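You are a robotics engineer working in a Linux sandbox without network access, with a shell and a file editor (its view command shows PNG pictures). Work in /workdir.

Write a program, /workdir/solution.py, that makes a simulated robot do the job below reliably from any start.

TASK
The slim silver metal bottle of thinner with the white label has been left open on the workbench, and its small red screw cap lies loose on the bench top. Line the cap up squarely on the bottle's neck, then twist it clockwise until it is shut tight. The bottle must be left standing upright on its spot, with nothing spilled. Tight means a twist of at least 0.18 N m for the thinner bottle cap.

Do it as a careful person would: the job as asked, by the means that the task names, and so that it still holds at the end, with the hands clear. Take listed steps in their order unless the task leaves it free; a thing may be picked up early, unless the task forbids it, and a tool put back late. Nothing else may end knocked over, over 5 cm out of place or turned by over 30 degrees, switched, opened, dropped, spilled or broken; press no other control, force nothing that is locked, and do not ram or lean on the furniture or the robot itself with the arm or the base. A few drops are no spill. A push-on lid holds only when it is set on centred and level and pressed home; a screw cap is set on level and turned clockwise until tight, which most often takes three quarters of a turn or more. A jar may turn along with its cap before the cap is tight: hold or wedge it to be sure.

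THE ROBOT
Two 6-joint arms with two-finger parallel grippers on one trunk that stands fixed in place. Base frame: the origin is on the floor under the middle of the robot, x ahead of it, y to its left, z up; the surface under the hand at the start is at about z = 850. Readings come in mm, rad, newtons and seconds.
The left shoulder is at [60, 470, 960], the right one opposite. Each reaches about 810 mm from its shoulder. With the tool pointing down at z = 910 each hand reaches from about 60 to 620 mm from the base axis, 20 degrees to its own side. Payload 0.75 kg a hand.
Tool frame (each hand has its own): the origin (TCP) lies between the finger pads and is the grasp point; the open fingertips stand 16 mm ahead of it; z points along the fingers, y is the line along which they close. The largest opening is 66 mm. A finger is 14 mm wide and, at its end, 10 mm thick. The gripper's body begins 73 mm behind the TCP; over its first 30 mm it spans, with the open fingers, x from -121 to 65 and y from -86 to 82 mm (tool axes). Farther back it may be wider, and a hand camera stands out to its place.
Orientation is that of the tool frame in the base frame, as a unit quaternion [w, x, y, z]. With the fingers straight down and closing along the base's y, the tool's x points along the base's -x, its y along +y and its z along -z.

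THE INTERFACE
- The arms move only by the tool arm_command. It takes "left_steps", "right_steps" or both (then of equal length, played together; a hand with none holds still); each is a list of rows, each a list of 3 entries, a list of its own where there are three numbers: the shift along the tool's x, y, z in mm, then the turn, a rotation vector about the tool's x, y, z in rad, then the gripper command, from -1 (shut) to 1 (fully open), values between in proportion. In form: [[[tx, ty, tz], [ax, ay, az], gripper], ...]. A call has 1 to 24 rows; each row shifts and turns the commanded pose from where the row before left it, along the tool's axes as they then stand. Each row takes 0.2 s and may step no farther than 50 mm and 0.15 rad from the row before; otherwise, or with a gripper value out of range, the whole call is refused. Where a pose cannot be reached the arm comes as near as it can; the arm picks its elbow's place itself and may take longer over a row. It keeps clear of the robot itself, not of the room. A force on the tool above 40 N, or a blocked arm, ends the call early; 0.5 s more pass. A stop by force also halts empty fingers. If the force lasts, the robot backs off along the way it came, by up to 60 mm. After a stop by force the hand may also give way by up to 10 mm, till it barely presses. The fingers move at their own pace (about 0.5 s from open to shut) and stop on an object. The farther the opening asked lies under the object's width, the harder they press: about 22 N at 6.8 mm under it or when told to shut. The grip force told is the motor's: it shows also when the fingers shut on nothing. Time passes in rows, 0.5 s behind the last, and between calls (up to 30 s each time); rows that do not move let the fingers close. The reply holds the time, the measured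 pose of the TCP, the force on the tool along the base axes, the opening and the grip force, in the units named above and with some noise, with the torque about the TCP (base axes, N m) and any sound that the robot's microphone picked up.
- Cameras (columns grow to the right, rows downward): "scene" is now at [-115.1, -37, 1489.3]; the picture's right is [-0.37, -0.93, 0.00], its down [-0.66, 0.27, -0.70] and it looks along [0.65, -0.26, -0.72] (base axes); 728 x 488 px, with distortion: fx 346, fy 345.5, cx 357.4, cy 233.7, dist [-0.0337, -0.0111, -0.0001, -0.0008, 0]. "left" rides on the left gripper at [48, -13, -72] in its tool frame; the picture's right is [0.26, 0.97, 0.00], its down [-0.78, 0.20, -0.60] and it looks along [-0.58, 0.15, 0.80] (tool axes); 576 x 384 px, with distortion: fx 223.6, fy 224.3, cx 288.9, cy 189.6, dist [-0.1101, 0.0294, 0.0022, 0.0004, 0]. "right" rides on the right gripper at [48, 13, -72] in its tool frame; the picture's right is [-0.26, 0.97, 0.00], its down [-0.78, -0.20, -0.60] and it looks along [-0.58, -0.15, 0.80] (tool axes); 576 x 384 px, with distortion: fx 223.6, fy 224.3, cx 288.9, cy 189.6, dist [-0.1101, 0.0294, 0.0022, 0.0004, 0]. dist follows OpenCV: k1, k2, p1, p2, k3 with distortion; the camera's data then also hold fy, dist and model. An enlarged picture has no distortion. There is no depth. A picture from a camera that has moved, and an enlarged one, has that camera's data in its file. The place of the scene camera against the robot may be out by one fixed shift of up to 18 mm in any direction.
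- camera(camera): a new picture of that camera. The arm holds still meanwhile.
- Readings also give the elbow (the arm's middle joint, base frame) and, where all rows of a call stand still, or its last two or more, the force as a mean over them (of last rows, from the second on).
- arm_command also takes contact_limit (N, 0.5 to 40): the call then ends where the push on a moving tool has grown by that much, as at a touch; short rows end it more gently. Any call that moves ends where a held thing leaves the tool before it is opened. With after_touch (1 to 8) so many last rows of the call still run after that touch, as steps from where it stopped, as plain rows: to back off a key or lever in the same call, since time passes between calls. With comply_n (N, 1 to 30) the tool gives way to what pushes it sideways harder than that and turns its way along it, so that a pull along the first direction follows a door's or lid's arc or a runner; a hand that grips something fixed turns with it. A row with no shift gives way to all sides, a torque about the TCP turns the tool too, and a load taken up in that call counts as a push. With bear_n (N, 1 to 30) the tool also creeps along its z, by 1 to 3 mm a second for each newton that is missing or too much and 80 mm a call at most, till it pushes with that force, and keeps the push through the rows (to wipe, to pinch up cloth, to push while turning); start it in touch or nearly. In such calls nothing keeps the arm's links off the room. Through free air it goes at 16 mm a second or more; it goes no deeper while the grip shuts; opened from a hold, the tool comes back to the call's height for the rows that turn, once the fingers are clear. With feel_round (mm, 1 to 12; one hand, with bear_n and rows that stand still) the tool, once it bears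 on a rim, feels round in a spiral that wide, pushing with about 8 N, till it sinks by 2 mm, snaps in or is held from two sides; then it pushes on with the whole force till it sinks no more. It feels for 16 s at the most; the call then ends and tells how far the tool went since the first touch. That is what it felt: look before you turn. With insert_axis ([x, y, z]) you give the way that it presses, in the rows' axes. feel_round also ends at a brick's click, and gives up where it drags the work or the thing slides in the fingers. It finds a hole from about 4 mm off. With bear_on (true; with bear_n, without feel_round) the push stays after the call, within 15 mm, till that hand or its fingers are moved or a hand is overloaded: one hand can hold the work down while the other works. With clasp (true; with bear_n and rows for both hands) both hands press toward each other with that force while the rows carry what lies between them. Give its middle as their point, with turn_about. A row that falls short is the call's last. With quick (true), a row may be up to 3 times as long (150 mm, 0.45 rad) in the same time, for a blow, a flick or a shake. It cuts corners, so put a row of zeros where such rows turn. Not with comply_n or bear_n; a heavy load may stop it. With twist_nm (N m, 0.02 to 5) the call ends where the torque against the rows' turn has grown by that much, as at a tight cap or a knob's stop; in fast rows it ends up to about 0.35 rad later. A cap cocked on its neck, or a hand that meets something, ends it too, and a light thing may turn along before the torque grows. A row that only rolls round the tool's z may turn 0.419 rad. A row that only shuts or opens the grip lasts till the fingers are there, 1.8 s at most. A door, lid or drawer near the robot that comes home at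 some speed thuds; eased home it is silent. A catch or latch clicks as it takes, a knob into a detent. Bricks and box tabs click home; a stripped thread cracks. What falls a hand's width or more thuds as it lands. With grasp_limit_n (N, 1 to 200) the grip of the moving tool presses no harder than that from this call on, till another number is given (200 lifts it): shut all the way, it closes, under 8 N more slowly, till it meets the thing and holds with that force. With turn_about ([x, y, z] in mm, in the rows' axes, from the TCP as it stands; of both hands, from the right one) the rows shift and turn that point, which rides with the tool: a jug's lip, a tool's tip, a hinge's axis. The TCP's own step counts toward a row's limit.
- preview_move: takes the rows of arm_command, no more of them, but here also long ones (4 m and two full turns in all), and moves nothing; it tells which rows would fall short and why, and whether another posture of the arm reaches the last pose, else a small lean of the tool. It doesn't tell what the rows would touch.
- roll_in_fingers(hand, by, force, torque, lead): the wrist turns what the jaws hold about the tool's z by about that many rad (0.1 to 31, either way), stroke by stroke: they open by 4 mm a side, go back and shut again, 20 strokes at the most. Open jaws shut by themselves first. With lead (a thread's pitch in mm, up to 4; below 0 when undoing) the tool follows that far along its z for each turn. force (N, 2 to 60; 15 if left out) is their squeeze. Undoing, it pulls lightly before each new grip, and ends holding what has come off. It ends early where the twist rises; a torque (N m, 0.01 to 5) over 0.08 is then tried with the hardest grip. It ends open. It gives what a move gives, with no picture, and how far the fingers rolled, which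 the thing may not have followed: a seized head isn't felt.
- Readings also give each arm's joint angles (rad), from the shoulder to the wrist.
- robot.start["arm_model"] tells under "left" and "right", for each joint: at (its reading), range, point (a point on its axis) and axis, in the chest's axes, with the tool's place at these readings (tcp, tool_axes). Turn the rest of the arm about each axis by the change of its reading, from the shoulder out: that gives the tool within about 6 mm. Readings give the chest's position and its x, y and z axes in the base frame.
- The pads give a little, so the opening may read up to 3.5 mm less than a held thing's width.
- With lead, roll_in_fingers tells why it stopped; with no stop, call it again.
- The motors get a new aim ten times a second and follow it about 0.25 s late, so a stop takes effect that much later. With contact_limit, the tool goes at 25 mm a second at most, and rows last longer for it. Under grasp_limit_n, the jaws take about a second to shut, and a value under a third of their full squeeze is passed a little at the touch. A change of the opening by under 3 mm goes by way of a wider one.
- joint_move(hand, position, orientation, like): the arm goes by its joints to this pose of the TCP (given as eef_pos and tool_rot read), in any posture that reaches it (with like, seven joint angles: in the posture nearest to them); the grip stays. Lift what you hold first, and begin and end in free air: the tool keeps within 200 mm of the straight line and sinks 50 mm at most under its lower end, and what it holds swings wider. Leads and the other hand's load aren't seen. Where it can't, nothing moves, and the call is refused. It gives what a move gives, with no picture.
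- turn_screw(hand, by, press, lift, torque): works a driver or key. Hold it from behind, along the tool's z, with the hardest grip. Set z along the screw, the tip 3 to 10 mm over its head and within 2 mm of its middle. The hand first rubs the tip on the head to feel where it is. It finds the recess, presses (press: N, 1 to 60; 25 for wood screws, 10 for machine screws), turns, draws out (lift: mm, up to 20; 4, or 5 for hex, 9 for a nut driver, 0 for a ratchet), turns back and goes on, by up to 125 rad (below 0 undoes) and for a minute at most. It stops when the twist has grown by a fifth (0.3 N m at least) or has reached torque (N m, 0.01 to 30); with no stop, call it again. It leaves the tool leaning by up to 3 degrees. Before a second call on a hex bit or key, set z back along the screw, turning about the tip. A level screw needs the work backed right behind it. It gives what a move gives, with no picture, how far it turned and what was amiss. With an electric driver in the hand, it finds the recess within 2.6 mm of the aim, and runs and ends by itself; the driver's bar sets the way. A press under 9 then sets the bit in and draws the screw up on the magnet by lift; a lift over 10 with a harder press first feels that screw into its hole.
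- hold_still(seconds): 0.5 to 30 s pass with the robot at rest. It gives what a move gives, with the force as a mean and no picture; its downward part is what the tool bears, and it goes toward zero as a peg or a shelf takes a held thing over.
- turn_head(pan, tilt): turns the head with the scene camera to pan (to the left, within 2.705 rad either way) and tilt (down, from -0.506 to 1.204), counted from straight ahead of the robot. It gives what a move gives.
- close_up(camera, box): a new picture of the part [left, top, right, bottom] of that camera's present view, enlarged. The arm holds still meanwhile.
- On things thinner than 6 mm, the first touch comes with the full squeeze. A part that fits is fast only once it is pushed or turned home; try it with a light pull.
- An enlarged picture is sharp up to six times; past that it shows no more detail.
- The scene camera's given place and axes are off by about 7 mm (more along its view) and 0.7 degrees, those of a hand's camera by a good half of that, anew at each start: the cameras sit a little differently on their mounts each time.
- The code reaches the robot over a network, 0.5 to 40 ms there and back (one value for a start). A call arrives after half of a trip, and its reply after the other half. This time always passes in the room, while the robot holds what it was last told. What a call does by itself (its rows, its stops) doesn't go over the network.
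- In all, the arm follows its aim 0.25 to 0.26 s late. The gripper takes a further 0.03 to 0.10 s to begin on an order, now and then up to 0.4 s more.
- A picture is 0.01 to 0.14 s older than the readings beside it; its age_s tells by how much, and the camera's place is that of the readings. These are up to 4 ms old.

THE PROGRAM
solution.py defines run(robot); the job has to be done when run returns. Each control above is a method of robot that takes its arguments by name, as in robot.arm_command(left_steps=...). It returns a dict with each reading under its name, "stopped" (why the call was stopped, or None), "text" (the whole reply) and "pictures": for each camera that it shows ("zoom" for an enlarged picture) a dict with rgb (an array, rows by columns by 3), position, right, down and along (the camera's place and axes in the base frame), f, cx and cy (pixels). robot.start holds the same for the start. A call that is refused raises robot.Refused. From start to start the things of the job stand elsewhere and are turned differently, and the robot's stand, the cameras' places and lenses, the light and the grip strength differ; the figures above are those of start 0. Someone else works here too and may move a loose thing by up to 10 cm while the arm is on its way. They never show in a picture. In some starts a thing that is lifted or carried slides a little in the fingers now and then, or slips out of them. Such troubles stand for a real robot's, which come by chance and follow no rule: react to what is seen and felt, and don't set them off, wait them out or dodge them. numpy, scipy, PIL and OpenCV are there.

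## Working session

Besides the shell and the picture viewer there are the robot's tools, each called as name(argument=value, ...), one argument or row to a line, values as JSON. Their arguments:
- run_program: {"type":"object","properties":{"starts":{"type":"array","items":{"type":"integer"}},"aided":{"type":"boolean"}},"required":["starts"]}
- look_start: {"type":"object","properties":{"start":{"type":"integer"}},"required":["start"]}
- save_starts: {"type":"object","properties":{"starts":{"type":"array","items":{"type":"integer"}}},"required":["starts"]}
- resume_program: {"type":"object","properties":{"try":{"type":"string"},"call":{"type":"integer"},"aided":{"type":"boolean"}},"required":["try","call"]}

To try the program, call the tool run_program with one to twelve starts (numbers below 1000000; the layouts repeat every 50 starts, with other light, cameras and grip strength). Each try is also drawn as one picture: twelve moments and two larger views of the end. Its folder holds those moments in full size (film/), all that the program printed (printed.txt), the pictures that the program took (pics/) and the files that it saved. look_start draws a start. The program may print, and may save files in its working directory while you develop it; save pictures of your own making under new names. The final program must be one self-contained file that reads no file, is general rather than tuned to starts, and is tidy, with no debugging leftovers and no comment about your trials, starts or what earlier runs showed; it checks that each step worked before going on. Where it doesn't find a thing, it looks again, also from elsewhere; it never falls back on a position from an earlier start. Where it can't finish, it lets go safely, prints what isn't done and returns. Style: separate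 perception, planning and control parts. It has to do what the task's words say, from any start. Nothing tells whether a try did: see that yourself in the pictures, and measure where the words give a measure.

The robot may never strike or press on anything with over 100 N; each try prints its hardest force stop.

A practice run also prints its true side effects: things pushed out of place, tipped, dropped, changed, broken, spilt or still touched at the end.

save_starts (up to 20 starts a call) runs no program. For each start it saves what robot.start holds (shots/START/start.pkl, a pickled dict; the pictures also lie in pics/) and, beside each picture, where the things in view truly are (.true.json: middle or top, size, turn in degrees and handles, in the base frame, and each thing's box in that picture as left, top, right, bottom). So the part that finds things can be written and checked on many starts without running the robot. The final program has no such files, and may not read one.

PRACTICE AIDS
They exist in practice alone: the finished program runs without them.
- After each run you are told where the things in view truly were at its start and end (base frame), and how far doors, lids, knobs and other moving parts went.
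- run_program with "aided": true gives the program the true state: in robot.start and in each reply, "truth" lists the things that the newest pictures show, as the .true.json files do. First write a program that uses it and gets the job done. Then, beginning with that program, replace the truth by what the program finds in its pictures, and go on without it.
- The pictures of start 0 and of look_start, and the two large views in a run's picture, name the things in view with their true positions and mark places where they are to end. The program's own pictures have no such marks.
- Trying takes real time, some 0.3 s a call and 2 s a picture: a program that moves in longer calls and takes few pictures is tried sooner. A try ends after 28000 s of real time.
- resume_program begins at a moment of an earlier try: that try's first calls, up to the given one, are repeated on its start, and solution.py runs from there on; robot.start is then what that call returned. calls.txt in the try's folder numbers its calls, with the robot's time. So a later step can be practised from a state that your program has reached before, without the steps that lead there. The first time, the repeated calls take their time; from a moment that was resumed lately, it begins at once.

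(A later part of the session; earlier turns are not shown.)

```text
truly, at the start (base frame, mm): thinner bottle middle [325.0, -147.0, 920.0], turned -145.0 degrees; plywood wing rib middle [515.0, -399.0, 851.0], turned -82.0 degrees; plywood wing rib middle [525.0, 338.0, 851.0], turned -102.0 degrees; bench scale tare button middle [598.0, -429.0, 869.0], slid to -0.0 (shut 0.0, open 2.0); glued foam panel middle [630.0, 535.0, 857.0], turned -76.0 degrees; red flight pack middle [660.0, 400.0, 869.0], turned -81.0 degrees; bench scale middle [690.0, -385.0, 859.0], turned -97.0 degrees; spruce block middle [655.0, -170.0, 859.0], turned -90.0 degrees; green flight pack middle [675.0, 312.0, 869.0], turned -94.0 degrees; top drawer middle [413.0, 575.0, 711.0], slid to 0.0 (shut 0.0, open 380.0); blue servo middle [525.0, 165.0, 863.0], turned -55.0 degrees; blue servo's arm middle [531.0, 156.0, 878.0], turned to -0.0 degrees (shut -90.0, open 90.0); voltage checker middle [715.0, 309.0, 893.0], turned -94.0 degrees; battery box lid middle [683.0, 730.0, 921.0], turned to -0.0 degrees (shut 0.0, open 105.0); white flight pack middle [650.0, 224.0, 869.0], turned -104.0 degrees; thinner bottle cap middle [300.0, 20.0, 856.0], turned -90.0 degrees
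truly, at the end (base frame, mm): thinner bottle middle [327.0, -145.0, 920.0], turned -145.0 degrees; thinner bottle cap middle [327.0, -145.0, 996.0], turned -1.0 degrees; plywood wing rib middle [515.0, -399.0, 851.0], turned -82.0 degrees; plywood wing rib middle [525.0, 338.0, 851.0], turned -102.0 degrees; blue servo's arm middle [531.0, 156.0, 878.0], turned to -0.0 degrees (shut -90.0, open 90.0); blue servo middle [525.0, 165.0, 863.0], turned -55.0 degrees; bench scale tare button middle [598.0, -429.0, 869.0], slid to -0.0 (shut 0.0, open 2.0); spruce block middle [655.0, -170.0, 859.0], turned -90.0 degrees
truly, parts that move: bench scale tare button slides from 0 (shut) to 2 (open) mm: -0 at the start, -0 to -0 on the way, -0 at the end; top drawer slides from 0 (shut) to 380 (open) mm: 0 at the start, 0 to 0 on the way, 0 at the end; blue servo's arm turns from -90 (shut) to 90 (open) degrees: -0 at the start, -0 to -0 on the way, -0 at the end; battery box lid turns from 0 (shut) to 105 (open) degrees: -0 at the start, -0 to -0 on the way, -0 at the end
44] LIFTED_CAP sup 0.89 len 428 p [ 317.3   44.8 1003.6] tilt [5.  1.2] d [ 0.5 -0.4  0.3]
     held [1.9 0.4 5. ] [-1.1  0.2]
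[145 t=164] return_bottle
[146 t=166] return_bottle/park
[152 t=176] return_bottle/hold_bottle
     [152] CLOSED_BOTTLE sup 0.71 len 706 p [286.3  54.5 992.7] tilt [-2.5 -0.3] d [ 0.5 -0.5  0.1]
[153 t=176] return_bottle/carry
     [153] truth thinner bottle [317.0, 37.0, 929.0] tilt 1 yaw -133.0
     [153] truth thinner bottle cap [319.0, 38.0, 1005.0] tilt 1 yaw 11.0
     [154] CLOSED_BOTTLE sup 0.73 len 705 p [ 287.    55.4 1000.5] tilt [-1.9  0.5] d [ 0.6 -0.6  0.1]
     [155] truth thinner bottle [320.0, -24.0, 940.0] tilt 2 yaw -136.0
     [155] truth thinner bottle cap [322.0, -25.0, 1016.0] tilt 2 yaw 8.0
     [156] CLOSED_BOTTLE sup 0.72 len 708 p [ 291.2   -5.6 1012.1] tilt [-1.6 -0.6] d [ 0.9 -0.3  0.4]
     [157] truth thinner bottle [321.0, -84.0, 941.0] tilt 1 yaw -140.0
     [157] truth thinner bottle cap [322.0, -86.0, 1017.0] tilt 1 yaw 4.0
     [158] CLOSED_BOTTLE sup 0.80 len 713 p [ 293.2  -65.4 1013.3] tilt [-1.9 -0.9] d [ 0.5 -0.8  0. ]
     [159] truth thinner bottle [326.0, -146.0, 941.0] tilt 1 yaw -145.0
     [159] truth thinner bottle cap [326.0, -148.0, 1017.0] tilt 1 yaw -1.0
     [160] CLOSED_BOTTLE sup 0.80 len 705 p [ 299.  -126.1 1013.9] tilt [-2.1 -0.6] d [ 0.7 -0.9  0. ]
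[161 t=189] return_bottle/carry/set_down
     [161] truth thinner bottle [326.0, -147.0, 927.0] tilt 1 yaw -145.0
     [161] truth thinner bottle cap [325.0, -149.0, 1003.0] tilt 1 yaw -1.0
     [162] truth thinner bottle [326.0, -146.0, 924.0] tilt 1 yaw -145.0
     [162] truth thinner bottle cap [325.0, -147.0, 1000.0] tilt 1 yaw -1.0
     [164] truth thinner bottle [326.0, -146.0, 921.0] tilt 1 yaw -145.0
     [164] truth thinner bottle cap [325.0, -148.0, 997.0] tilt 1 yaw -1.0
     [165] truth thinner bottle cap [327.0, -145.0, 996.0] tilt 0 yaw -1.0
     lower 6 calls, rests [1.2 2.1 0.2]
     [168] CLOSED_BOTTLE sup 0.75 len 725 p [ 300.1 -123.1  992.8] tilt [-2.  -0.1] d [1.9 2.3 0.1]
     [172] CLOSED_BOTTLE sup 0.76 len 727 p [ 300.6 -123.2  993. ] tilt [-2.1  0. ] d [ 0.4 -0.1  0.2]
     shut right 59.6 28.3
     [175] CLOSED_BOTTLE sup 0.77 len 703 p [ 300.9 -123.2  992.9] tilt [-2.   0.1] d [ 0.3 -0.1 -0.1]
[176 t=206] return_bottle/withdraw
[179 t=213] check_result
     [181] find CLOSED_BOTTLE [ 330.8 -154.8  995.1] sup 0.83
Done: the cap is tight and the bottle stands on its spot.
calls 182 sim 214 real 640 cpu 77

start 36: the program ran to its end; ended at 312 s after 240 calls; force stops 0; side effects: none; picture: runs/019_start36/film.png
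truly, at the start (base frame, mm): thinner bottle middle [286.0, -3.0, 920.0], turned 5.0 degrees; thinner bottle cap middle [350.0, 20.0, 856.0], turned -90.0 degrees; blue servo middle [575.0, 165.0, 863.0], turned -55.0 degrees
truly, at the end (base frame, mm): thinner bottle middle [273.0, -18.0, 920.0], turned 13.0 degrees; thinner bottle cap middle [273.0, -18.0, 996.0], turned 3.0 degrees; plywood wing rib middle [575.0, 338.0, 851.0], turned -102.0 degrees; blue servo's arm middle [581.0, 156.0, 878.0], turned to -0.0 degrees (shut -90.0, open 90.0); blue servo middle [575.0, 165.0, 863.0], turned -55.0 degrees
truly, parts that move: blue servo's arm turns from -90 (shut) to 90 (open) degrees: -0 at the start, -0 to -0 on the way, -0 at the end; bench scale tare button slides from 0 (shut) to 2 (open) mm: -0 at the start, -0 to -0 on the way, -0 at the end; top drawer slides from 0 (shut) to 380 (open) mm: 0 at the start, 0 to 0 on the way, 0 at the end
0.25 4.56:0.30/0.24 4.59:0.37/0.36 4.64:0.41/0.35
     [208] LIFTED_CAP sup 0.93 len 414 p [ 306.5   57.8 1005.2] tilt [-0.2  1. ] d [-0.   0.2  0.6]
     held [ 0.5 -0.4  3.7] [-2.2  0.6]
[209 t=261] return_bottle
[210 t=263] return_bottle/park
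[215 t=273] return_bottle/hold_bottle
     [215] CLOSED_BOTTLE sup 0.61 len 715 p [ 332.6   72.5 1011.6] tilt [ 4.1 -0.9] d [ 0.3 -0.4  0.8]
[216 t=273] return_bottle/carry
     [216] truth thinner bottle [308.0, 64.0, 939.0] tilt 1 yaw 13.0
     [216] truth thinner bottle cap [310.0, 64.0, 1015.0] tilt 1 yaw 4.0
     [217] CLOSED_BOTTLE sup 0.61 len 713 p [ 333.5   72.9 1028.8] tilt [ 4.5 -0.4] d [0.2 0.1 2. ]
     [218] truth thinner bottle [288.0, 23.0, 940.0] tilt 1 yaw 13.0
     [218] truth thinner bottle cap [290.0, 23.0, 1017.0] tilt 1 yaw 4.0
     [219] CLOSED_BOTTLE sup 0.58 len 713 p [ 313.2   31.5 1029.2] tilt [ 4.4 -0.8] d [ 0.2 -0.7  0.6]
     [220] truth thinner bottle [266.0, -17.0, 944.0] tilt 1 yaw 13.0
     [220] truth thinner bottle cap [268.0, -18.0, 1021.0] tilt 1 yaw 4.0
     [221] CLOSED_BOTTLE sup 0.58 len 711 p [ 291.6   -9.4 1033.7] tilt [ 4.3 -1.1] d [-0.  -0.5  1.3]
[222 t=285] return_bottle/carry/set_down
     [222] truth thinner bottle [266.0, -18.0, 926.0] tilt 1 yaw 13.0
     [222] truth thinner bottle cap [268.0, -19.0, 1002.0] tilt 1 yaw 3.0
     [224] truth thinner bottle [266.0, -17.0, 921.0] tilt 2 yaw 13.0
     [224] truth thinner bottle cap [268.0, -18.0, 997.0] tilt 2 yaw 4.0
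     lower 5 calls, rests [ 0.3  0.3 -2.5]
     [227] truth thinner bottle cap [265.0, -16.0, 996.0] tilt 0 yaw 4.0
     [228] CLOSED_BOTTLE sup 0.59 len 737 p [ 285.5   -7.3 1008. ] tilt [ 3.1 -0.5] d [-5.2  1.  -3.6]
     [229] truth thinner bottle [269.0, -17.0, 922.0] tilt 3 yaw 13.0
     [229] truth thinner bottle cap [274.0, -18.0, 998.0] tilt 3 yaw 3.0
     [230] truth thinner bottle [271.0, -17.0, 920.0] tilt 0 yaw 13.0
     [230] truth thinner bottle cap [271.0, -17.0, 996.0] tilt 0 yaw 4.0
     [231] CLOSED_BOTTLE sup 0.61 len 770 p [ 289.5  -10.8 1012.8] tilt [ 3.1 -0.6] d [ 4.  -3.5  4.8]
     [233] truth thinner bottle cap [274.0, -19.0, 997.0] tilt 1 yaw 3.0
     shut right 58.4 32.8
     [234] CLOSED_BOTTLE sup 0.61 len 757 p [ 294.4  -10.1 1018.7] tilt [ 2.  -0.5] d [4.9 0.7 5.9]
[235 t=303] return_bottle/withdraw
[238 t=311] check_result
     [240] find CLOSED_BOTTLE [291.1  -5.2 991.1] sup 0.82
Done: the cap is tight and the bottle stands on its spot.
calls 241 sim 312 real 951 cpu 137

start 47: the program ran to its end; ended at 230 s after 185 calls; force stops 0; side effects: none; picture: runs/019_start47/film.png
truly, at the start (base frame, mm): thinner bottle middle [333.0, 52.0, 920.0], turned -104.0 degrees; thinner bottle cap middle [400.0, 70.0, 856.0], turned -90.0 degrees; blue servo middle [625.0, 215.0, 863.0], turned -55.0 degrees; plywood wing rib middle [625.0, 388.0, 851.0], turned -102.0 degrees
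truly, at the end (base frame, mm): thinner bottle middle [333.0, 54.0, 920.0], turned -104.0 degrees; thinner bottle cap middle [333.0, 54.0, 996.0], turned 12.0 degrees
truly, parts that move: blue servo's arm turns from -90 (shut) to 90 (open) degrees: -0 at the start, -0 to -0 on the way, -0 at the end; top drawer slides from 0 (shut) to 380 (open) mm: 0 at the start, 0 to 0 on the way, 0 at the end

     [128] truth thinner bottle cap [371.0, 102.0, 1004.0] tilt 0 yaw -90.0
     [129] truth thinner bottle cap [370.0, 101.0, 999.0] tilt 0 yaw -90.0
[130 t=165] close_bottle/twist
     twist 0.22:0.03/0.05 0.41:0.05/0.03 0.61:0.04/0.07 0.81:0.06/0.01 1.01:0.02/0.11 1.21:0.05/0.08 1.41:0.04/0.07 1.61:0.04/0.06 1.81:0.07/0.12 2.01:0.07/0.07 2.21:0.11/0.09 2.41:0.08/0.06 2.61:0.08/0.12 2.81:0.06/0.05 3.01:0.07/0.11 3.22:0.05/0.04 3.41:0.06/0.06 3.62:0.04/0.10 3.82:0.02/0.09 4.02:0.07/0.13 4.22:0.05/0.10 4.41:0.23/0.13 4.45:0.23/0.15 4.49:0.22/0.22 4.53:0.31/0.19 4.57:0.34/0.22
     [157] LIFTED_CAP sup 0.92 len 426 p [ 366.    99.5 1004. ] tilt [0.4 1.9] d [-0.3  0.1  0.8]
     held [-0.1  0.7  4.9] [-1.7  0.9]
[158 t=189] return_bottle
[159 t=190] return_bottle/park
[164 t=200] return_bottle/hold_bottle
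     [164] CLOSED_BOTTLE sup 0.69 len 671 p [365.9 107.1 989.7] tilt [-1.9  1.7] d [ 0.4 -0.5  0.5]
[165 t=200] return_bottle/carry
     [165] truth thinner bottle [369.0, 102.0, 934.0] tilt 1 yaw -104.0
     [165] truth thinner bottle cap [371.0, 102.0, 1010.0] tilt 1 yaw 11.0
     [166] CLOSED_BOTTLE sup 0.71 len 668 p [ 366.6  107.3 1002.8] tilt [-1.1  2. ] d [ 0.3 -0.5  0.3]
     [167] truth thinner bottle [334.0, 53.0, 942.0] tilt 1 yaw -104.0
     [167] truth thinner bottle cap [335.0, 53.0, 1018.0] tilt 1 yaw 12.0
     [168] CLOSED_BOTTLE sup 0.70 len 672 p [ 330.7   58.1 1010.7] tilt [-1.3  1.3] d [ 0.5 -0.7  0.6]
[169 t=205] return_bottle/carry/set_down
     [169] truth thinner bottle [333.0, 52.0, 926.0] tilt 1 yaw -104.0
     [169] truth thinner bottle cap [333.0, 51.0, 1002.0] tilt 1 yaw 12.0
     [170] truth thinner bottle [333.0, 52.0, 923.0] tilt 1 yaw -104.0
     [170] truth thinner bottle cap [333.0, 51.0, 999.0] tilt 1 yaw 12.0
     [171] truth thinner bottle [333.0, 52.0, 920.0] tilt 1 yaw -104.0
     lower 5 calls, rests [ 0.2  0.8 -0.7]
     [174] truth thinner bottle cap [333.0, 54.0, 996.0] tilt 0 yaw 12.0
     [175] CLOSED_BOTTLE sup 0.66 len 693 p [328.8  59.4 988.8] tilt [-2.   1.8] d [-0.1  1.7 -0.9]
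     [176] CLOSED_BOTTLE sup 0.66 len 690 p [328.9  59.3 988.7] tilt [-2.   1.8] d [ 0.1 -0.  -0.1]
     shut right 59.3 24.9
     [179] CLOSED_BOTTLE sup 0.67 len 668 p [329.5  59.  989.4] tilt [-1.9  1.7] d [ 0.6 -0.3  0.6]
[180 t=221] return_bottle/withdraw
[183 t=229] check_result
     [185] find CLOSED_BOTTLE [330.   53.7 991. ] sup 0.89
Done: the cap is tight and the bottle stands on its spot.
calls 186 sim 230 real 703 cpu 99
```

```bash
cd /workdir; for s in 1 2 4 5 6 7 8 11 12 22 36 47; do echo "== $s: $(grep -E 'Trying|Setting|note|settle|While' runs/019_start$s/printed.txt | cut -c1-150 | tr '\n' ';')"; done; for s in 36 1; do echo == $s; grep -v "truth thinner bottle cap" runs/019_start$s/printed.txt | head -42 | cut -c1-140; done
```

```text
== 1: Setting the bottle down: the bottle is not where it was expected.;Setting the bottle down: the bottle is not where it was expected.;Setting the bottle down: it has slid in the fingers.;Setting the bottle down: the bottle is not where it was expected.;
== 2: 
== 4: 
== 5: 
== 6: Setting the bottle down: the bottle is not where it was expected.;Setting the bottle down: the bottle is not where it was expected.;Trying again: the neck is not where it was expected.;
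== 7: 
== 8: 
== 11: 
== 12:      settle left 7 calls, miss [ 0.5 -0.4  0.1] within (0.8, 0.8, 1.3);Setting the bottle down: it has slid in the fingers.;
== 22:      settle left 7 calls, miss [-0.6 -0.5  1. ] within 1.5;
== 36: Trying again: the bottle is not where it was expected.;
== 47: 
== 36
     [1] truth thinner bottle [286.0, -3.0, 920.0] tilt 0 yaw 5.0
     calibrate right 1.00 [-1.9  1.5 -1.5] [-0.6  1.4 -4.1]
     calibrate left 0.99 [ 1.4  2.  -4.5] [ 0.6  0.3 -0. ]
[7 t=8] close_bottle
[7 t=8] close_bottle/hold_bottle
     [9] find OPEN_BOTTLE [302.5  10.2 992.4] sup 0.82
     [13] find OPEN_BOTTLE [302.5  10.3 992.3] sup 0.83
[14 t=24] close_bottle/hold_bottle/take
     [17] BOTTLE sup 0.54 len 307 p [ 310.5   41.2 1002. ] tilt [-1.6 -1.2] d [ 8.  31.   9.6]
     [19] BOTTLE sup 0.55 len 452 p [ 314.9   38.2 1015.6] tilt [-0.1 -3.1] d [ 4.4 -3.  13.6]
     [24] BOTTLE sup 0.44 len 526 p [ 312.3   33.7 1021.2] tilt [ 1.7 -3.4] d [-2.5 -4.5  5.5]
Trying again: the bottle is not where it was expected.
[25 t=43] recover
[26 t=45] recover/park
[28 t=48] recover/withdraw
     [29] truth thinner bottle [286.0, -8.0, 920.0] tilt 0 yaw 13.0
[31 t=52] close_bottle
[31 t=52] close_bottle/hold_bottle
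     [33] find OPEN_BOTTLE [303.3   5.6 991.6] sup 0.85
     [37] find OPEN_BOTTLE [303.1   5.6 991.8] sup 0.85
[38 t=61] close_bottle/hold_bottle/take
     [39] BOTTLE sup 0.69 len 306 p [289.9  -7.4 986.6] tilt [ 3.4 -1.2] d [-13.4 -13.1  -5. ]
     [41] BOTTLE sup 0.75 len 407 p [292.8  -7.3 987. ] tilt [ 3.3 -0.7] d [2.9 0.1 0.4]
     [45] BOTTLE sup 0.71 len 508 p [292.5  -7.5 987.9] tilt [ 3.2 -0.4] d [-0.3 -0.2  0.9]
     [47] BOTTLE sup 0.68 len 578 p [291.3  -8.2 987.1] tilt [ 2.9 -0.8] d [-1.2 -0.7 -0.7]
     [49] BOTTLE sup 0.67 len 619 p [291.3  -8.7 986.8] tilt [ 2.9 -1. ] d [-0.1 -0.5 -0.3]
     [51] BOTTLE sup 0.65 len 659 p [290.7  -8.3 986.9] tilt [ 2.7 -0.9] d [-0.5  0.4  0.1]
     shut right 58.5 33.1
     [54] BOTTLE sup 0.65 len 619 p [290.5  -8.4 987.1] tilt [ 2.8 -0.7] d [-0.2 -0.1  0.2]
[55 t=86] close_bottle/fetch_cap
     [57] find LYING_CAP None
     [57] find LYING_CAP None
     [60] find LYING_CAP None
     [60] find LYING_CAP None
     [63] find LYING_CAP None
     [63] find LYING_CAP None
[64 t=94] close_bottle/fetch_cap/survey/park
     [67] find LYING_CAP [359.7   5.3 862.9] sup 0.94
[68 t=100] close_bottle/fetch_cap/carry
     [68] truth thinner bottle [286.0, -8.0, 932.0] tilt 1 yaw 13.0
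     [69] BOTTLE sup 0.69 len 620 p [290.5  -7.8 999.1] tilt [3.1 0. ] d [-0.1 -0.2 -0.1]
     [70] truth thinner bottle [285.0, -61.0, 937.0] tilt 0 yaw 10.0
== 1
     [1] truth thinner bottle [441.0, -65.0, 920.0] tilt 0 yaw -22.0
     calibrate right 0.99 [ 3.8 -3.   1.1] [-0.3  0.1 -2.1]
     calibrate left 0.99 [-1.1 -1.2 -1.9] [-0.1 -1.2 -0.1]
[7 t=8] close_bottle
[7 t=8] close_bottle/hold_bottle
     [9] find OPEN_BOTTLE [453.7 -68.  992.7] sup 0.83
     [13] find OPEN_BOTTLE [453.8 -68.  992.7] sup 0.84
[14 t=20] close_bottle/hold_bottle/take
     [17] BOTTLE sup 0.68 len 313 p [481.2 -66.2 992.7] tilt [ 1.  -3.4] d [27.4  1.8 -0. ]
     [19] BOTTLE sup 0.61 len 449 p [481.6 -70.7 999.4] tilt [ 1.1 -0.5] d [ 0.4 -4.5  6.7]
     [24] BOTTLE sup 0.68 len 533 p [471.9 -73.7 994.7] tilt [ 2. -0.] d [-9.8 -3.  -4.8]
     [28] BOTTLE sup 0.66 len 613 p [471.  -74.9 997.6] tilt [ 1.9 -0.3] d [-0.8 -1.2  2.9]
     [29] truth thinner bottle [447.0, -63.0, 920.0] tilt 0 yaw -30.0
     [30] BOTTLE sup 0.69 len 635 p [467.4 -75.3 991. ] tilt [ 0.8 -0.6] d [-3.7 -0.4 -6.6]
     [34] BOTTLE sup 0.65 len 698 p [467.7 -75.8 991. ] tilt [ 1.8 -0.4] d [ 0.4 -0.5 -0.1]
     shut right 59.0 21.4
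     [37] BOTTLE sup 0.70 len 661 p [466.2 -77.6 987.4] tilt [ 2.3 -0.6] d [-1.5 -1.8 -3.6]
[38 t=54] close_bottle/fetch_cap
     [40] find LYING_CAP [362.7  67.5 863.9] sup 0.97
[41 t=57] close_bottle/fetch_cap/spot_cap
     [43] find LYING_CAP [356.4  64.2 865.1] sup 0.91
[45 t=67] close_bottle/fetch_cap/pick
     [48] LYING_CAP sup 0.95 len 450 p [351.3  65.2 861.1] tilt [-1.6 -0.7] d [-5.1  1.  -4. ]
     [51] LYING_CAP sup 0.95 len 622 p [350.   65.  861.5] tilt [-1.6 -0.6] d [-1.4 -0.2  0.4]
     [54] LYING_CAP sup 0.95 len 655 p [349.7  65.  861.3] tilt [-1.6 -0.6] d [-0.3 -0.1 -0.2]
     shut left 31.6 21.0
     [60] LIFTED_CAP sup 0.95 len 416 p [347.6  65.5 879.4] tilt [-0.8 -1.7] d [-0.6 -0.1  0.9]
     held [ 1.  -0.   4.3] [ 0.1 -0.1]
[61 t=80] close_bottle/wait_at
     [63] LIFTED_CAP sup 0.94 len 413 p [381.6 306.2 893.3] tilt [-0.9 -0.5] d [ 0.2  0.3 -0.4]
     held [ 0.9 -0.4  4.7] [ 0.2 -0.1]
[64 t=84] close_bottle/carry
     [64] truth thinner bottle [450.0, -65.0, 921.0] tilt 1 yaw -30.0
     [65] BOTTLE sup 0.46 len 729 p [ 470.2  -77.5 1014.3] tilt [0.9 0.2] d [ 3.6 -0.1 14.4]
Setting the bottle down: the bottle is not where it was expected.
[66 t=86] close_bottle/carry/set_down
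     lower 2 calls, rests [ 2.1  0.  12.8]
     [69] BOTTLE sup 0.63 len 704 p [468.5 -78.4 988.3] tilt [ 2.1 -0.8] d [ 1.8 -1.   1. ]
     [71] BOTTLE sup 0.70 len 736 p [468.5 -78.9 987.1] tilt [ 2.  -0.3] d [ 0.1 -0.5 -1.2]
     shut right 58.4 20.7
     [74] BOTTLE sup 0.70 len 684 p [467.7 -78.1 987.3] tilt [ 1.8 -0.3] d [-0.8  0.8  0.1]
     [75] truth thinner bottle [451.0, -64.0, 934.0] tilt 0 yaw -30.0
```

```bash
cd /workdir && ls -la . src dev runs | head -90 && wc -l src/*.py && cat build.sh
```

```text
.:
total 100
drwxr-xr-x 10 agent agent  4096 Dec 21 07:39 .
drwxr-xr-x 22 root  root   4096 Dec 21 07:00 ..
drwxr-xr-x  2 agent agent  4096 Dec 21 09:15 __pycache__
-rwxr-xr-x  1 agent agent   179 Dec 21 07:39 build.sh
drwxr-xr-x  2 agent agent  4096 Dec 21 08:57 dev
drwxr-xr-x  2 agent agent  4096 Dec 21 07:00 pics
drwxr-xr-x 34 agent agent  4096 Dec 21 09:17 runs
drwxr-xr-x 52 agent agent  4096 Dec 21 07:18 shots
-rw-r--r--  1 agent agent 56069 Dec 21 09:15 solution.py
drwxr-xr-x  2 agent agent  4096 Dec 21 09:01 src
drwxr-xr-x  3 agent agent  4096 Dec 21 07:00 start0
drwxr-xr-x  2 agent agent  4096 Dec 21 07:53 view

dev:
total 88
drwxr-xr-x  2 agent agent 4096 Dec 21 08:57 .
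drwxr-xr-x 10 agent agent 4096 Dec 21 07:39 ..
-rw-r--r--  1 agent agent  541 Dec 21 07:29 an1.py
-rw-r--r--  1 agent agent 2749 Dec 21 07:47 an2.py
-rw-r--r--  1 agent agent 1155 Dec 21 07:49 an3.py
-rw-r--r--  1 agent agent  881 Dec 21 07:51 an4.py
-rw-r--r--  1 agent agent 1215 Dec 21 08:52 an5.py
-rw-r--r--  1 agent agent  999 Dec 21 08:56 an6.py
-rw-r--r--  1 agent agent  935 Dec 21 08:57 an7.py
-rw-r--r--  1 agent agent 3778 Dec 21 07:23 base.py
-rw-r--r--  1 agent agent 1943 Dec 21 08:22 common.py
-rw-r--r--  1 agent agent 2291 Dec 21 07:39 exp1.py
-rw-r--r--  1 agent agent  695 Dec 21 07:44 exp2.py
-rw-r--r--  1 agent agent 1295 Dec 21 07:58 exp3.py
-rw-r--r--  1 agent agent 5551 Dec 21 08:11 exp4.py
-rw-r--r--  1 agent agent 1681 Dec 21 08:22 exp5.py
-rw-r--r--  1 agent agent  783 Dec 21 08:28 exp6.py
-rw-r--r--  1 agent agent 1126 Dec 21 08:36 exp7.py
-rw-r--r--  1 agent agent  714 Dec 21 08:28 neck.py
-rwxr-xr-x  1 agent agent  127 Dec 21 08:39 p.sh
-rw-r--r--  1 agent agent 3426 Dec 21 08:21 tools.py

runs:
total 136
drwxr-xr-x 34 agent agent 4096 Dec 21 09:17 .
drwxr-xr-x 10 agent agent 4096 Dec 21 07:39 ..
drwxr-xr-x  4 agent agent 4096 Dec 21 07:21 004_start0
drwxr-xr-x  4 agent agent 4096 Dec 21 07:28 005_start0
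drwxr-xr-x  4 agent agent 4096 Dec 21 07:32 006_start0
drwxr-xr-x  4 agent agent 4096 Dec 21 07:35 007_start0
drwxr-xr-x  4 agent agent 4096 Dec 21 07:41 008_start0
drwxr-xr-x  4 agent agent 4096 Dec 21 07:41 008_start3
drwxr-xr-x  4 agent agent 4096 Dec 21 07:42 008_start7
drwxr-xr-x  4 agent agent 4096 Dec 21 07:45 009_start22
drwxr-xr-x  4 agent agent 4096 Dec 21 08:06 010_start0
drwxr-xr-x  4 agent agent 4096 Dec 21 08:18 011_start3
drwxr-xr-x  4 agent agent 4096 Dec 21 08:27 012_start3
drwxr-xr-x  4 agent agent 4096 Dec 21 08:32 013_start3
drwxr-xr-x  4 agent agent 4096 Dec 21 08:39 014_start3
drwxr-xr-x  4 agent agent 4096 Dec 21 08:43 015_start3
drwxr-xr-x  4 agent agent 4096 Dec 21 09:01 016_start0
drwxr-xr-x  4 agent agent 4096 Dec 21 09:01 016_start3
drwxr-xr-x  4 agent agent 4096 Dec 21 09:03 017_start0
drwxr-xr-x  4 agent agent 4096 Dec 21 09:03 017_start3
drwxr-xr-x  4 agent agent 4096 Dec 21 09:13 018_start0
drwxr-xr-x  4 agent agent 4096 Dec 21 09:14 018_start3
drwxr-xr-x  4 agent agent 4096 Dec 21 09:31 019_start1
drwxr-xr-x  4 agent agent 4096 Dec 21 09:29 019_start11
drwxr-xr-x  4 agent agent 4096 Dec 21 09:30 019_start12
drwxr-xr-x  4 agent agent 4096 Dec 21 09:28 019_start2
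drwxr-xr-x  4 agent agent 4096 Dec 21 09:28 019_start22
drwxr-xr-x  4 agent agent 4096 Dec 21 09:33 019_start36
drwxr-xr-x  4 agent agent 4096 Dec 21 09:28 019_start4
drwxr-xr-x  4 agent agent 4096 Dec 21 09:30 019_start47
drwxr-xr-x  4 agent agent 4096 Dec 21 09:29 019_start5
drwxr-xr-x  4 agent agent 4096 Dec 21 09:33 019_start6
drwxr-xr-x  4 agent agent 4096 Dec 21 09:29 019_start7
drwxr-xr-x  4 agent agent 4096 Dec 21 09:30 019_start8

src:
total 84
drwxr-xr-x  2 agent agent  4096 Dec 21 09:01 .
drwxr-xr-x 10 agent agent  4096 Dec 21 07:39 ..
-rw-r--r--  1 agent agent  4260 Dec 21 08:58 10_geometry.py
-rw-r--r--  1 agent agent  3546 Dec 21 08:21 20_view.py
-rw-r--r--  1 agent agent  8632 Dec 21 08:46 25_fit.py
-rw-r--r--  1 agent agent  1892 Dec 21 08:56 30_models.py
-rw-r--r--  1 agent agent  2914 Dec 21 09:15 33_find.py
-rw-r--r--  1 agent agent  4602 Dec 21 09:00 37_plan.py
-rw-r--r--  1 agent agent  7178 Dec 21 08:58 40_control.py
-rw-r--r--  1 agent agent 11285 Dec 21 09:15 45_hands.py
-rw-r--r--  1 agent agent  6544 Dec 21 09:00 50_job.py
-rw-r--r--  1 agent agent  5216 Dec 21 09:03 90_rec.py
  117 src/10_geometry.py
   71 src/20_view.py
  165 src/25_fit.py
   39 src/30_models.py
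   55 src/33_find.py
  102 src/37_plan.py
  174 src/40_control.py
  237 src/45_hands.py
  162 src/50_job.py
   81 src/90_rec.py
 1203 total
#!/bin/bash
# usage: build.sh experiment.py  -> development build with recorder
cd /workdir; cat src/[1-4]*.py "$@" src/90_rec.py > solution.py; python3 -m py_compile solution.py
```

```bash
cd /workdir && cat src/10_geometry.py src/20_view.py src/25_fit.py
```

```text
import cv2
import numpy as np
from scipy import ndimage, optimize
from scipy.spatial.transform import Rotation

UP = np.array([0.0, 0.0, 1.0])
DOWNWARD = np.diag([-1.0, 1.0, -1.0])


def unit(v):
    v = np.asarray(v, float)
    return v / np.linalg.norm(v, axis=-1, keepdims=True)


def rot(vector):
    return Rotation.from_rotvec(vector).as_matrix()


def rotvec(matrix):
    return Rotation.from_matrix(matrix).as_rotvec()


def swing(a, b):
    """The smallest rotation that takes direction a to direction b."""
    axis = np.cross(unit(a), unit(b))
    return rot(axis / max(np.linalg.norm(axis), 1e-12) * angle(a, b))


def angle(a, b):
    return float(np.arctan2(np.linalg.norm(np.cross(a, b)), np.dot(a, b)))


class Pose:
    """A rigid transform: position p in mm and axes R as columns."""

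    def __init__(self, p, R):
        self.p, self.R = np.array(p, float), np.array(R, float)

    def __matmul__(self, other):
        return Pose(self.p + self.R @ other.p, self.R @ other.R)

    def inverse(self):
        return Pose(-self.R.T @ self.p, self.R.T)

    def apply(self, points):
        return np.asarray(points, float) @ self.R.T + self.p

    def shifted(self, by):
        return Pose(self.p + by, self.R)

    def toward(self, other, part):
        return Pose(self.p + part * (other.p - self.p), self.R @ rot(part * rotvec(self.R.T @ other.R)))


def upright(point):
    return Pose(point, np.eye(3))


def flat_distance(a, b):
    return float(np.hypot(*(np.asarray(a)[:2] - np.asarray(b)[:2])))


class Chain:
    """Kinematics of one arm, from the model that the robot gives."""

    JOINTS = [0, 1, 3, 4, 5, 6]

    def __init__(self, start, side):
        model = start["arm_model"][side]
        chest = np.array(start["chest position"], float)
        self.at = np.array(model["at"])[self.JOINTS]
        self.points = np.array(model["point"])[self.JOINTS] + chest
        self.axes = unit(np.array(model["axis"])[self.JOINTS])
        self.limits = np.array(model["range"])[self.JOINTS]
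        self.tool = Pose(model["tcp"] + chest, rot(rotvec(np.array(model["tool_axes"]).T)))
        self.shoulder = self.points[1]

    def forward(self, q):
        """The tool's pose and the Jacobian at joint angles q."""
        frame, axes, points = Pose(np.zeros(3), np.eye(3)), [], []
        for axis, point, R in zip(self.axes, self.points, rot(self.axes * (q - self.at)[:, None])):
            axes.append(frame.R @ axis)
            points.append(frame.apply(point))
            frame = frame @ Pose(point - R @ point, R)
        tool = frame @ self.tool
        return tool, np.vstack([np.cross(axes, tool.p - np.array(points)).T, np.array(axes).T])

    def inverse(self, pose, seed):
        """The joint angles nearest to seed that bring the tool to pose."""
        q = np.array(seed, float)
        weight = np.array([1, 1, 1, 200, 200, 200.0])
        for _ in range(60):
            tool, J = self.forward(q)
            error = weight * np.r_[pose.p - tool.p, rotvec(pose.R @ tool.R.T)]
            J = weight[:, None] * J
            step = np.linalg.solve(J.T @ J + 4.0 * np.eye(6), J.T @ error)
            q += step * min(1.0, 0.3 / max(np.abs(step).max(), 1e-9))
            if np.abs(step).max() < 1e-5:
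                break
        return q

    def heading(self, point):
        """The direction from the shoulder to a point, as an angle about the vertical."""
        return float(np.arctan2(point[1] - self.shoulder[1], point[0] - self.shoulder[0]))

    def posture(self, pose):
        """Joint angles for a pose, with the elbow up and the forearm not rolled."""
        heading = self.heading(pose.p)
        roll = np.arctan2(pose.R[1, 1], pose.R[0, 1]) - np.pi / 2 - heading
        wrist = [0.0, -0.8 - 2.0 * pose.R[2, 2], (roll + np.pi) % (2 * np.pi) - np.pi]
        return self.inverse(pose, [*self.inverse(pose, [-heading, 0.2, 1.8, *wrist])[:3], *wrist])

    def reaches(self, pose):
        """Whether the pose is in easy reach: no joint at its end, and the elbow still bent."""
        q = self.posture(pose)
        inside = ((q > self.limits[:, 0] + 0.1) & (q < self.limits[:, 1] - 0.1)).all() and q[2] > 0.4
        return bool(inside and np.linalg.norm(self.forward(q)[0].p - pose.p) < 1.0)


class View:
    """A picture with its camera."""

    def __init__(self, picture):
        self.rgb = np.asarray(picture["rgb"])
        axes = np.stack([picture["right"], picture["down"], picture["along"]], 1)
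        self.pose = Pose(picture["position"], rot(rotvec(axes)))
        self.focal = np.array([picture["f"], picture.get("fy", picture["f"])], float)
        self.centre = np.array([picture["cx"], picture["cy"]], float)
        self.dist = np.array(picture.get("dist", np.zeros(5)), float)
        self.size = np.array(self.rgb.shape[1::-1])
        self.tones = np.log(self.rgb.astype(np.float32) + 40)
        self.free = np.ones(self.rgb.shape[:2], np.float32)
        self._fields = {}

    def field(self, blur):
        """Each pixel's edge direction, as a doubled angle; its length falls toward 0 where there is no edge."""
        if blur not in self._fields:
            smooth = cv2.GaussianBlur(self.tones, (0, 0), 1.0)
            gx, gy = (cv2.Sobel(smooth, cv2.CV_32F, *order) / 8 for order in ((1, 0), (0, 1)))
            xx, xy, yy = (gx * gx).sum(2), (gx * gy).sum(2), (gy * gy).sum(2)
            field = np.stack([xx - yy, 2 * xy], -1) / (xx + yy + 0.02 ** 2)[..., None]
            self._fields[blur] = cv2.GaussianBlur(field, (0, 0), blur)
        return self._fields[blur]

    def _distort(self, xy):
        k1, k2, p1, p2, k3 = self.dist
        x, y = xy[..., 0], xy[..., 1]
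        r2 = np.minimum(x * x + y * y, 4.0)
        gain = 1 + r2 * (k1 + r2 * (k2 + r2 * k3))
        return np.stack([x * gain + 2 * p1 * x * y + p2 * (r2 + 2 * x * x),
                         y * gain + p1 * (r2 + 2 * y * y) + 2 * p2 * x * y], -1)

    def project(self, points):
        """Pixels of points in the base frame."""
        local = (np.asarray(points, float) - self.pose.p) @ self.pose.R
        return self._distort(local[..., :2] / np.maximum(local[..., 2:], 1e-3)) * self.focal + self.centre

    def shows(self, points, border=0):
        pixels = self.project(points)
        ahead = (points - self.pose.p) @ self.pose.R[:, 2] > 0.5 * np.linalg.norm(points - self.pose.p, axis=-1)
        return ahead & ((pixels >= border) & (pixels <= self.size - 1 - border)).all(-1)

    def block(self, points):
        """Leave out the part of the picture that a convex body with these corners covers."""
        hull = cv2.convexHull(np.clip(self.project(points), -9000, 9000).round().astype(np.int32))
        cv2.fillConvexPoly(self.free, hull, 0.0)

    def rays(self, pixels):
        """Directions in the base frame of these pixels."""
        seen = (np.asarray(pixels, float) - self.centre) / self.focal
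        xy = seen.copy()
        for _ in range(20):
            xy += seen - self._distort(xy)
        return unit(np.concatenate([xy, np.ones_like(xy[..., :1])], -1) @ self.pose.R.T)

    def on_plane(self, pixels, z):
        rays = self.rays(pixels)
        return self.pose.p + rays * (z - self.pose.p[2]) / np.minimum(rays[..., 2:], -1e-3)

    def box_around(self, point, radius):
        """A box for a close-up that holds a ball about the point."""
        middle = self.project(point)
        ball = point + radius * np.vstack([self.pose.R.T[:2], -self.pose.R.T[:2]])
        reach = np.abs(self.project(ball) - middle).max(0)
        aspect = self.size / self.size[1]
        half = np.clip((reach / aspect).max(), self.size[1] / 12, self.size[1] / 2) * aspect
        middle = np.clip(middle, half, self.size - half)
        return [int(round(v)) for v in (*(middle - half), *(middle + half))]


class Lathe:
    """A solid of revolution about z. The profile runs as (radius, z) from the foot to the top."""

    def __init__(self, profile, creases=(), spacing=2.0):
        self.profile, self.creases, self.spacing = np.array(profile, float), creases, spacing
        self.radius = self.profile[:, 0].max()
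        run = unit(np.diff(self.profile, axis=0))
        self.normals = np.vstack([[0, -1], np.stack([run[:, 1], -run[:, 0]], 1), [0, 1]])

    def hides(self, points, eye):
        """Whether the solid lies between the eye and each point."""
        r, z = self.profile.T
        samples = points[:, None] + unit(eye - points)[:, None] * np.arange(1.0, np.ptp(z) + self.radius, 1.5)[:, None]
        inside = np.hypot(samples[..., 0], samples[..., 1]) < np.interp(samples[..., 2], z, r) - 0.3
        return (inside & (samples[..., 2] > z[0] + 0.3) & (samples[..., 2] < z[-1] - 0.3)).any(1)

    def outline(self, eye):
        """The edges that show from the eye, as points and the steps between them."""
        away, bearing = max(np.hypot(eye[0], eye[1]), 1e-6), np.arctan2(eye[1], eye[0])
        parts = []
        for k, (r, z) in enumerate(self.profile):
            points, steps = circle(r, z, self.spacing)
            below, above = [nr * (points[:, :2] @ eye[:2] / r - r) + nz * (eye[2] - z) > 0
                            for nr, nz in self.normals[k:k + 2]]
            keep = (below | above) if k in self.creases else (below != above)
            parts.append((points[keep], steps[keep]))
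        for (r0, z0), (r1, z1), (nr, nz) in zip(self.profile, self.profile[1:], self.normals[1:]):
            cosine = (nr * r0 + nz * (z0 - eye[2])) / (nr * away)
            for phi in bearing + np.arccos(cosine) * np.array([-1, 1]) if abs(cosine) < 1 else ():
                ends = [[r * np.cos(phi), r * np.sin(phi), z] for r, z in ((r0, z0), (r1, z1))]
                parts.append(line(*ends, self.spacing))
        points, steps = map(np.vstack, zip(*parts))
        shown = ~self.hides(points, eye)
        return points[shown], steps[shown]


class Wires:
    """Edges that show from anywhere."""

    def __init__(self, parts):
        self.edges = tuple(map(np.vstack, zip(*parts)))

    def outline(self, eye):
        return self.edges


class Group:
    """Shapes that belong together."""

    def __init__(self, *shapes):
        self.shapes = shapes

    def outline(self, eye):
        return tuple(map(np.vstack, zip(*(shape.outline(eye) for shape in self.shapes))))


def circle(radius, z, spacing):
    phi = np.linspace(0, 2 * np.pi, int(2 * np.pi * radius / spacing), endpoint=False)
    outward = np.stack([np.cos(phi), np.sin(phi), 0 * phi], 1)
    return radius * outward + z * UP, np.cross(UP, outward) * spacing


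def line(a, b, spacing):
    way = np.subtract(b, a)
    count = max(1, int(np.linalg.norm(way) / spacing))
    return a + (np.arange(count)[:, None] + 0.5) / count * way, np.tile(way / count, (count, 1))


def sample(image, pixels):
    grid = pixels.reshape(len(pixels), -1, 2).astype(np.float32)
    values = cv2.remap(image, grid, None, cv2.INTER_LINEAR, borderMode=cv2.BORDER_REPLICATE)
    return values.reshape(pixels.shape[:-1] + (-1,))


def drawn(view, points, steps):
    """Pixels, normals and lengths in the picture of edge points. What cannot be seen has no length."""
    pixels = view.project(points)
    along = (view.project(points + 0.05 * steps) - pixels) / 0.05 + 1e-9
    seen = view.shows(points, 3) & (sample(view.free, pixels)[..., 0] > 0.99)
    return pixels, unit(along)[..., ::-1] * [1, -1], np.linalg.norm(along, axis=-1) * seen


def agreement(field, pixels, normals):
    """How well the picture's edges run along the given ones, from -1 to 1."""
    nx, ny = normals[..., 0], normals[..., 1]
    return (sample(field, pixels) * np.stack([nx * nx - ny * ny, 2 * nx * ny], -1)).sum(-1)


def nearest_edges(view, pixels, normals, reach):
    """How far along each normal the best edge lies, and its contrast."""
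    offsets = np.arange(-reach - 3, reach + 3.01, 0.5)
    along = (normals[:, ::-1] * [1, -1])[:, None, None] * np.arange(-2, 2.1)[:, None]
    strip = pixels[:, None, None] + normals[:, None, None] * offsets[:, None, None] + along
    profile = sample(view.tones, strip).mean(2)
    slope = np.linalg.norm(ndimage.gaussian_filter1d(profile, 1.6, axis=1, order=1, mode="nearest"), axis=2) * 2
    peak = (slope[:, 1:-1] >= slope[:, :-2]) & (slope[:, 1:-1] > slope[:, 2:]) & (np.abs(offsets[1:-1]) <= reach)
    merit = np.sqrt(slope[:, 1:-1]) * peak * np.exp(-(offsets[1:-1] / reach) ** 2)
    best, rows = merit.argmax(1) + 1, np.arange(len(pixels))
    before, top, after = (slope[rows, best + k] for k in (-1, 0, 1))
    fine = np.clip(0.5 * (before - after) / np.minimum(before - 2 * top + after, -1e-6), -1, 1)
    return offsets[best] + 0.5 * fine, top * peak.any(1)


class Fit:
    """A shape's pose, fitted to the edges of a picture, from a guess that is good to shift mm and turn rad.

    support tells how well the outline agrees with the picture: about 0 by chance, 1 at best.
    """

    def __init__(self, view, shape, guess, shift, turn, reaches=(12, 8, 5, 3, 2, 2), start=None):
        self.view, self.shape, self.pose = view, shape, start or guess
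        self.support = self.length = 0.0
        prior = 1.0 / np.r_[np.broadcast_to(shift, 3), np.broadcast_to(turn, 3)] ** 2
        for reach in reaches:
            points, pixels, normals, lengths = self._outline()
            if len(points) < 12:
                return
            slope = ((view.project(points[:, None] + 0.05 * np.eye(3)) - pixels[:, None]) * normals[:, None]).sum(2) / 0.05
            J = np.hstack([slope, np.cross(points - self.pose.p, slope)])
            offset, contrast = nearest_edges(view, pixels, normals, reach)
            drift = np.r_[self.pose.p - guess.p, rotvec(self.pose.R @ guess.R.T)]
            trust, step = np.minimum(lengths / 3, 1) * contrast ** 2 / (contrast ** 2 + 0.02 ** 2), np.zeros(6)
            for scale in np.array([1.0, 0.6, 0.4, 0.3, 0.3]) * reach:
                weight = trust / (1 + ((offset - J @ step) / scale) ** 2) ** 2 / (1 + scale ** 2)
                step = np.linalg.solve(J.T @ (J * weight[:, None]) + np.diag(prior),
                                       J.T @ (weight * offset) - prior * drift)
            self.pose = Pose(self.pose.p + step[:3], rot(step[3:]) @ self.pose.R)
        points, pixels, normals, lengths = self._outline()
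        if len(points) >= 12:
            self.length = lengths.sum()
            self.support = float(agreement(view.field(0.6), pixels, normals) @ lengths / self.length)

    def _outline(self):
        points, steps = self.shape.outline(self.pose.inverse().apply(self.view.pose.p))
        points = self.pose.apply(points)
        pixels, normals, lengths = drawn(self.view, points, steps @ self.pose.R.T)
        return [values[lengths > 0] for values in (points, pixels, normals, lengths)]


def even_outline(view, shape, pose, count=80):
    """Outline points that lie evenly in the picture, as seen from the shape's origin along the base axes."""
    points, steps = (part @ pose.R.T for part in shape.outline(pose.inverse().apply(view.pose.p)))
    lengths = np.linalg.norm(view.project(pose.p + points + steps) - view.project(pose.p + points), axis=1)
    even = np.searchsorted(np.cumsum(lengths), np.linspace(0, lengths.sum(), count + 2)[1:-1])
    return points[even], steps[even]


def search(view, shape, guess, shift, turn, samples=10000):
    """The best fit of a shape whose pose is known only roughly, to shift mm and turn rad."""
    points, steps = even_outline(view, shape, guess)
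    spread = np.r_[np.broadcast_to(shift, 3), np.broadcast_to(turn, 3)]
    random = np.random.default_rng(0)
    moves = random.normal(size=(samples, 6)) * spread
    for blur, keep, scatter in ((4.0, samples // 70, 0.2), (2.5, 40, 0.07), (1.5, 50, 0.0)):
        turns = rot(moves[:, 3:]).transpose(0, 2, 1)
        pixels, normals, lengths = drawn(view, points @ turns + (guess.p + moves[:, :3])[:, None], steps @ turns)
        scores = (agreement(view.field(blur), pixels, normals) * (lengths > 0)).mean(1)
        moves = moves[np.argsort(-scores)[:keep]]
        if scatter:
            moves = np.repeat(moves, 25, 0) + random.normal(size=(25 * keep, 6)) * spread * scatter
    starts = [Pose(guess.p + move[:3], rot(move[3:]) @ guess.R) for move in moves[::10]]
    fits = [Fit(view, shape, guess, shift, turn, (6, 4, 3, 2, 2), start) for start in starts]
    return max(fits, key=lambda fit: fit.support * np.sqrt(fit.length))
```

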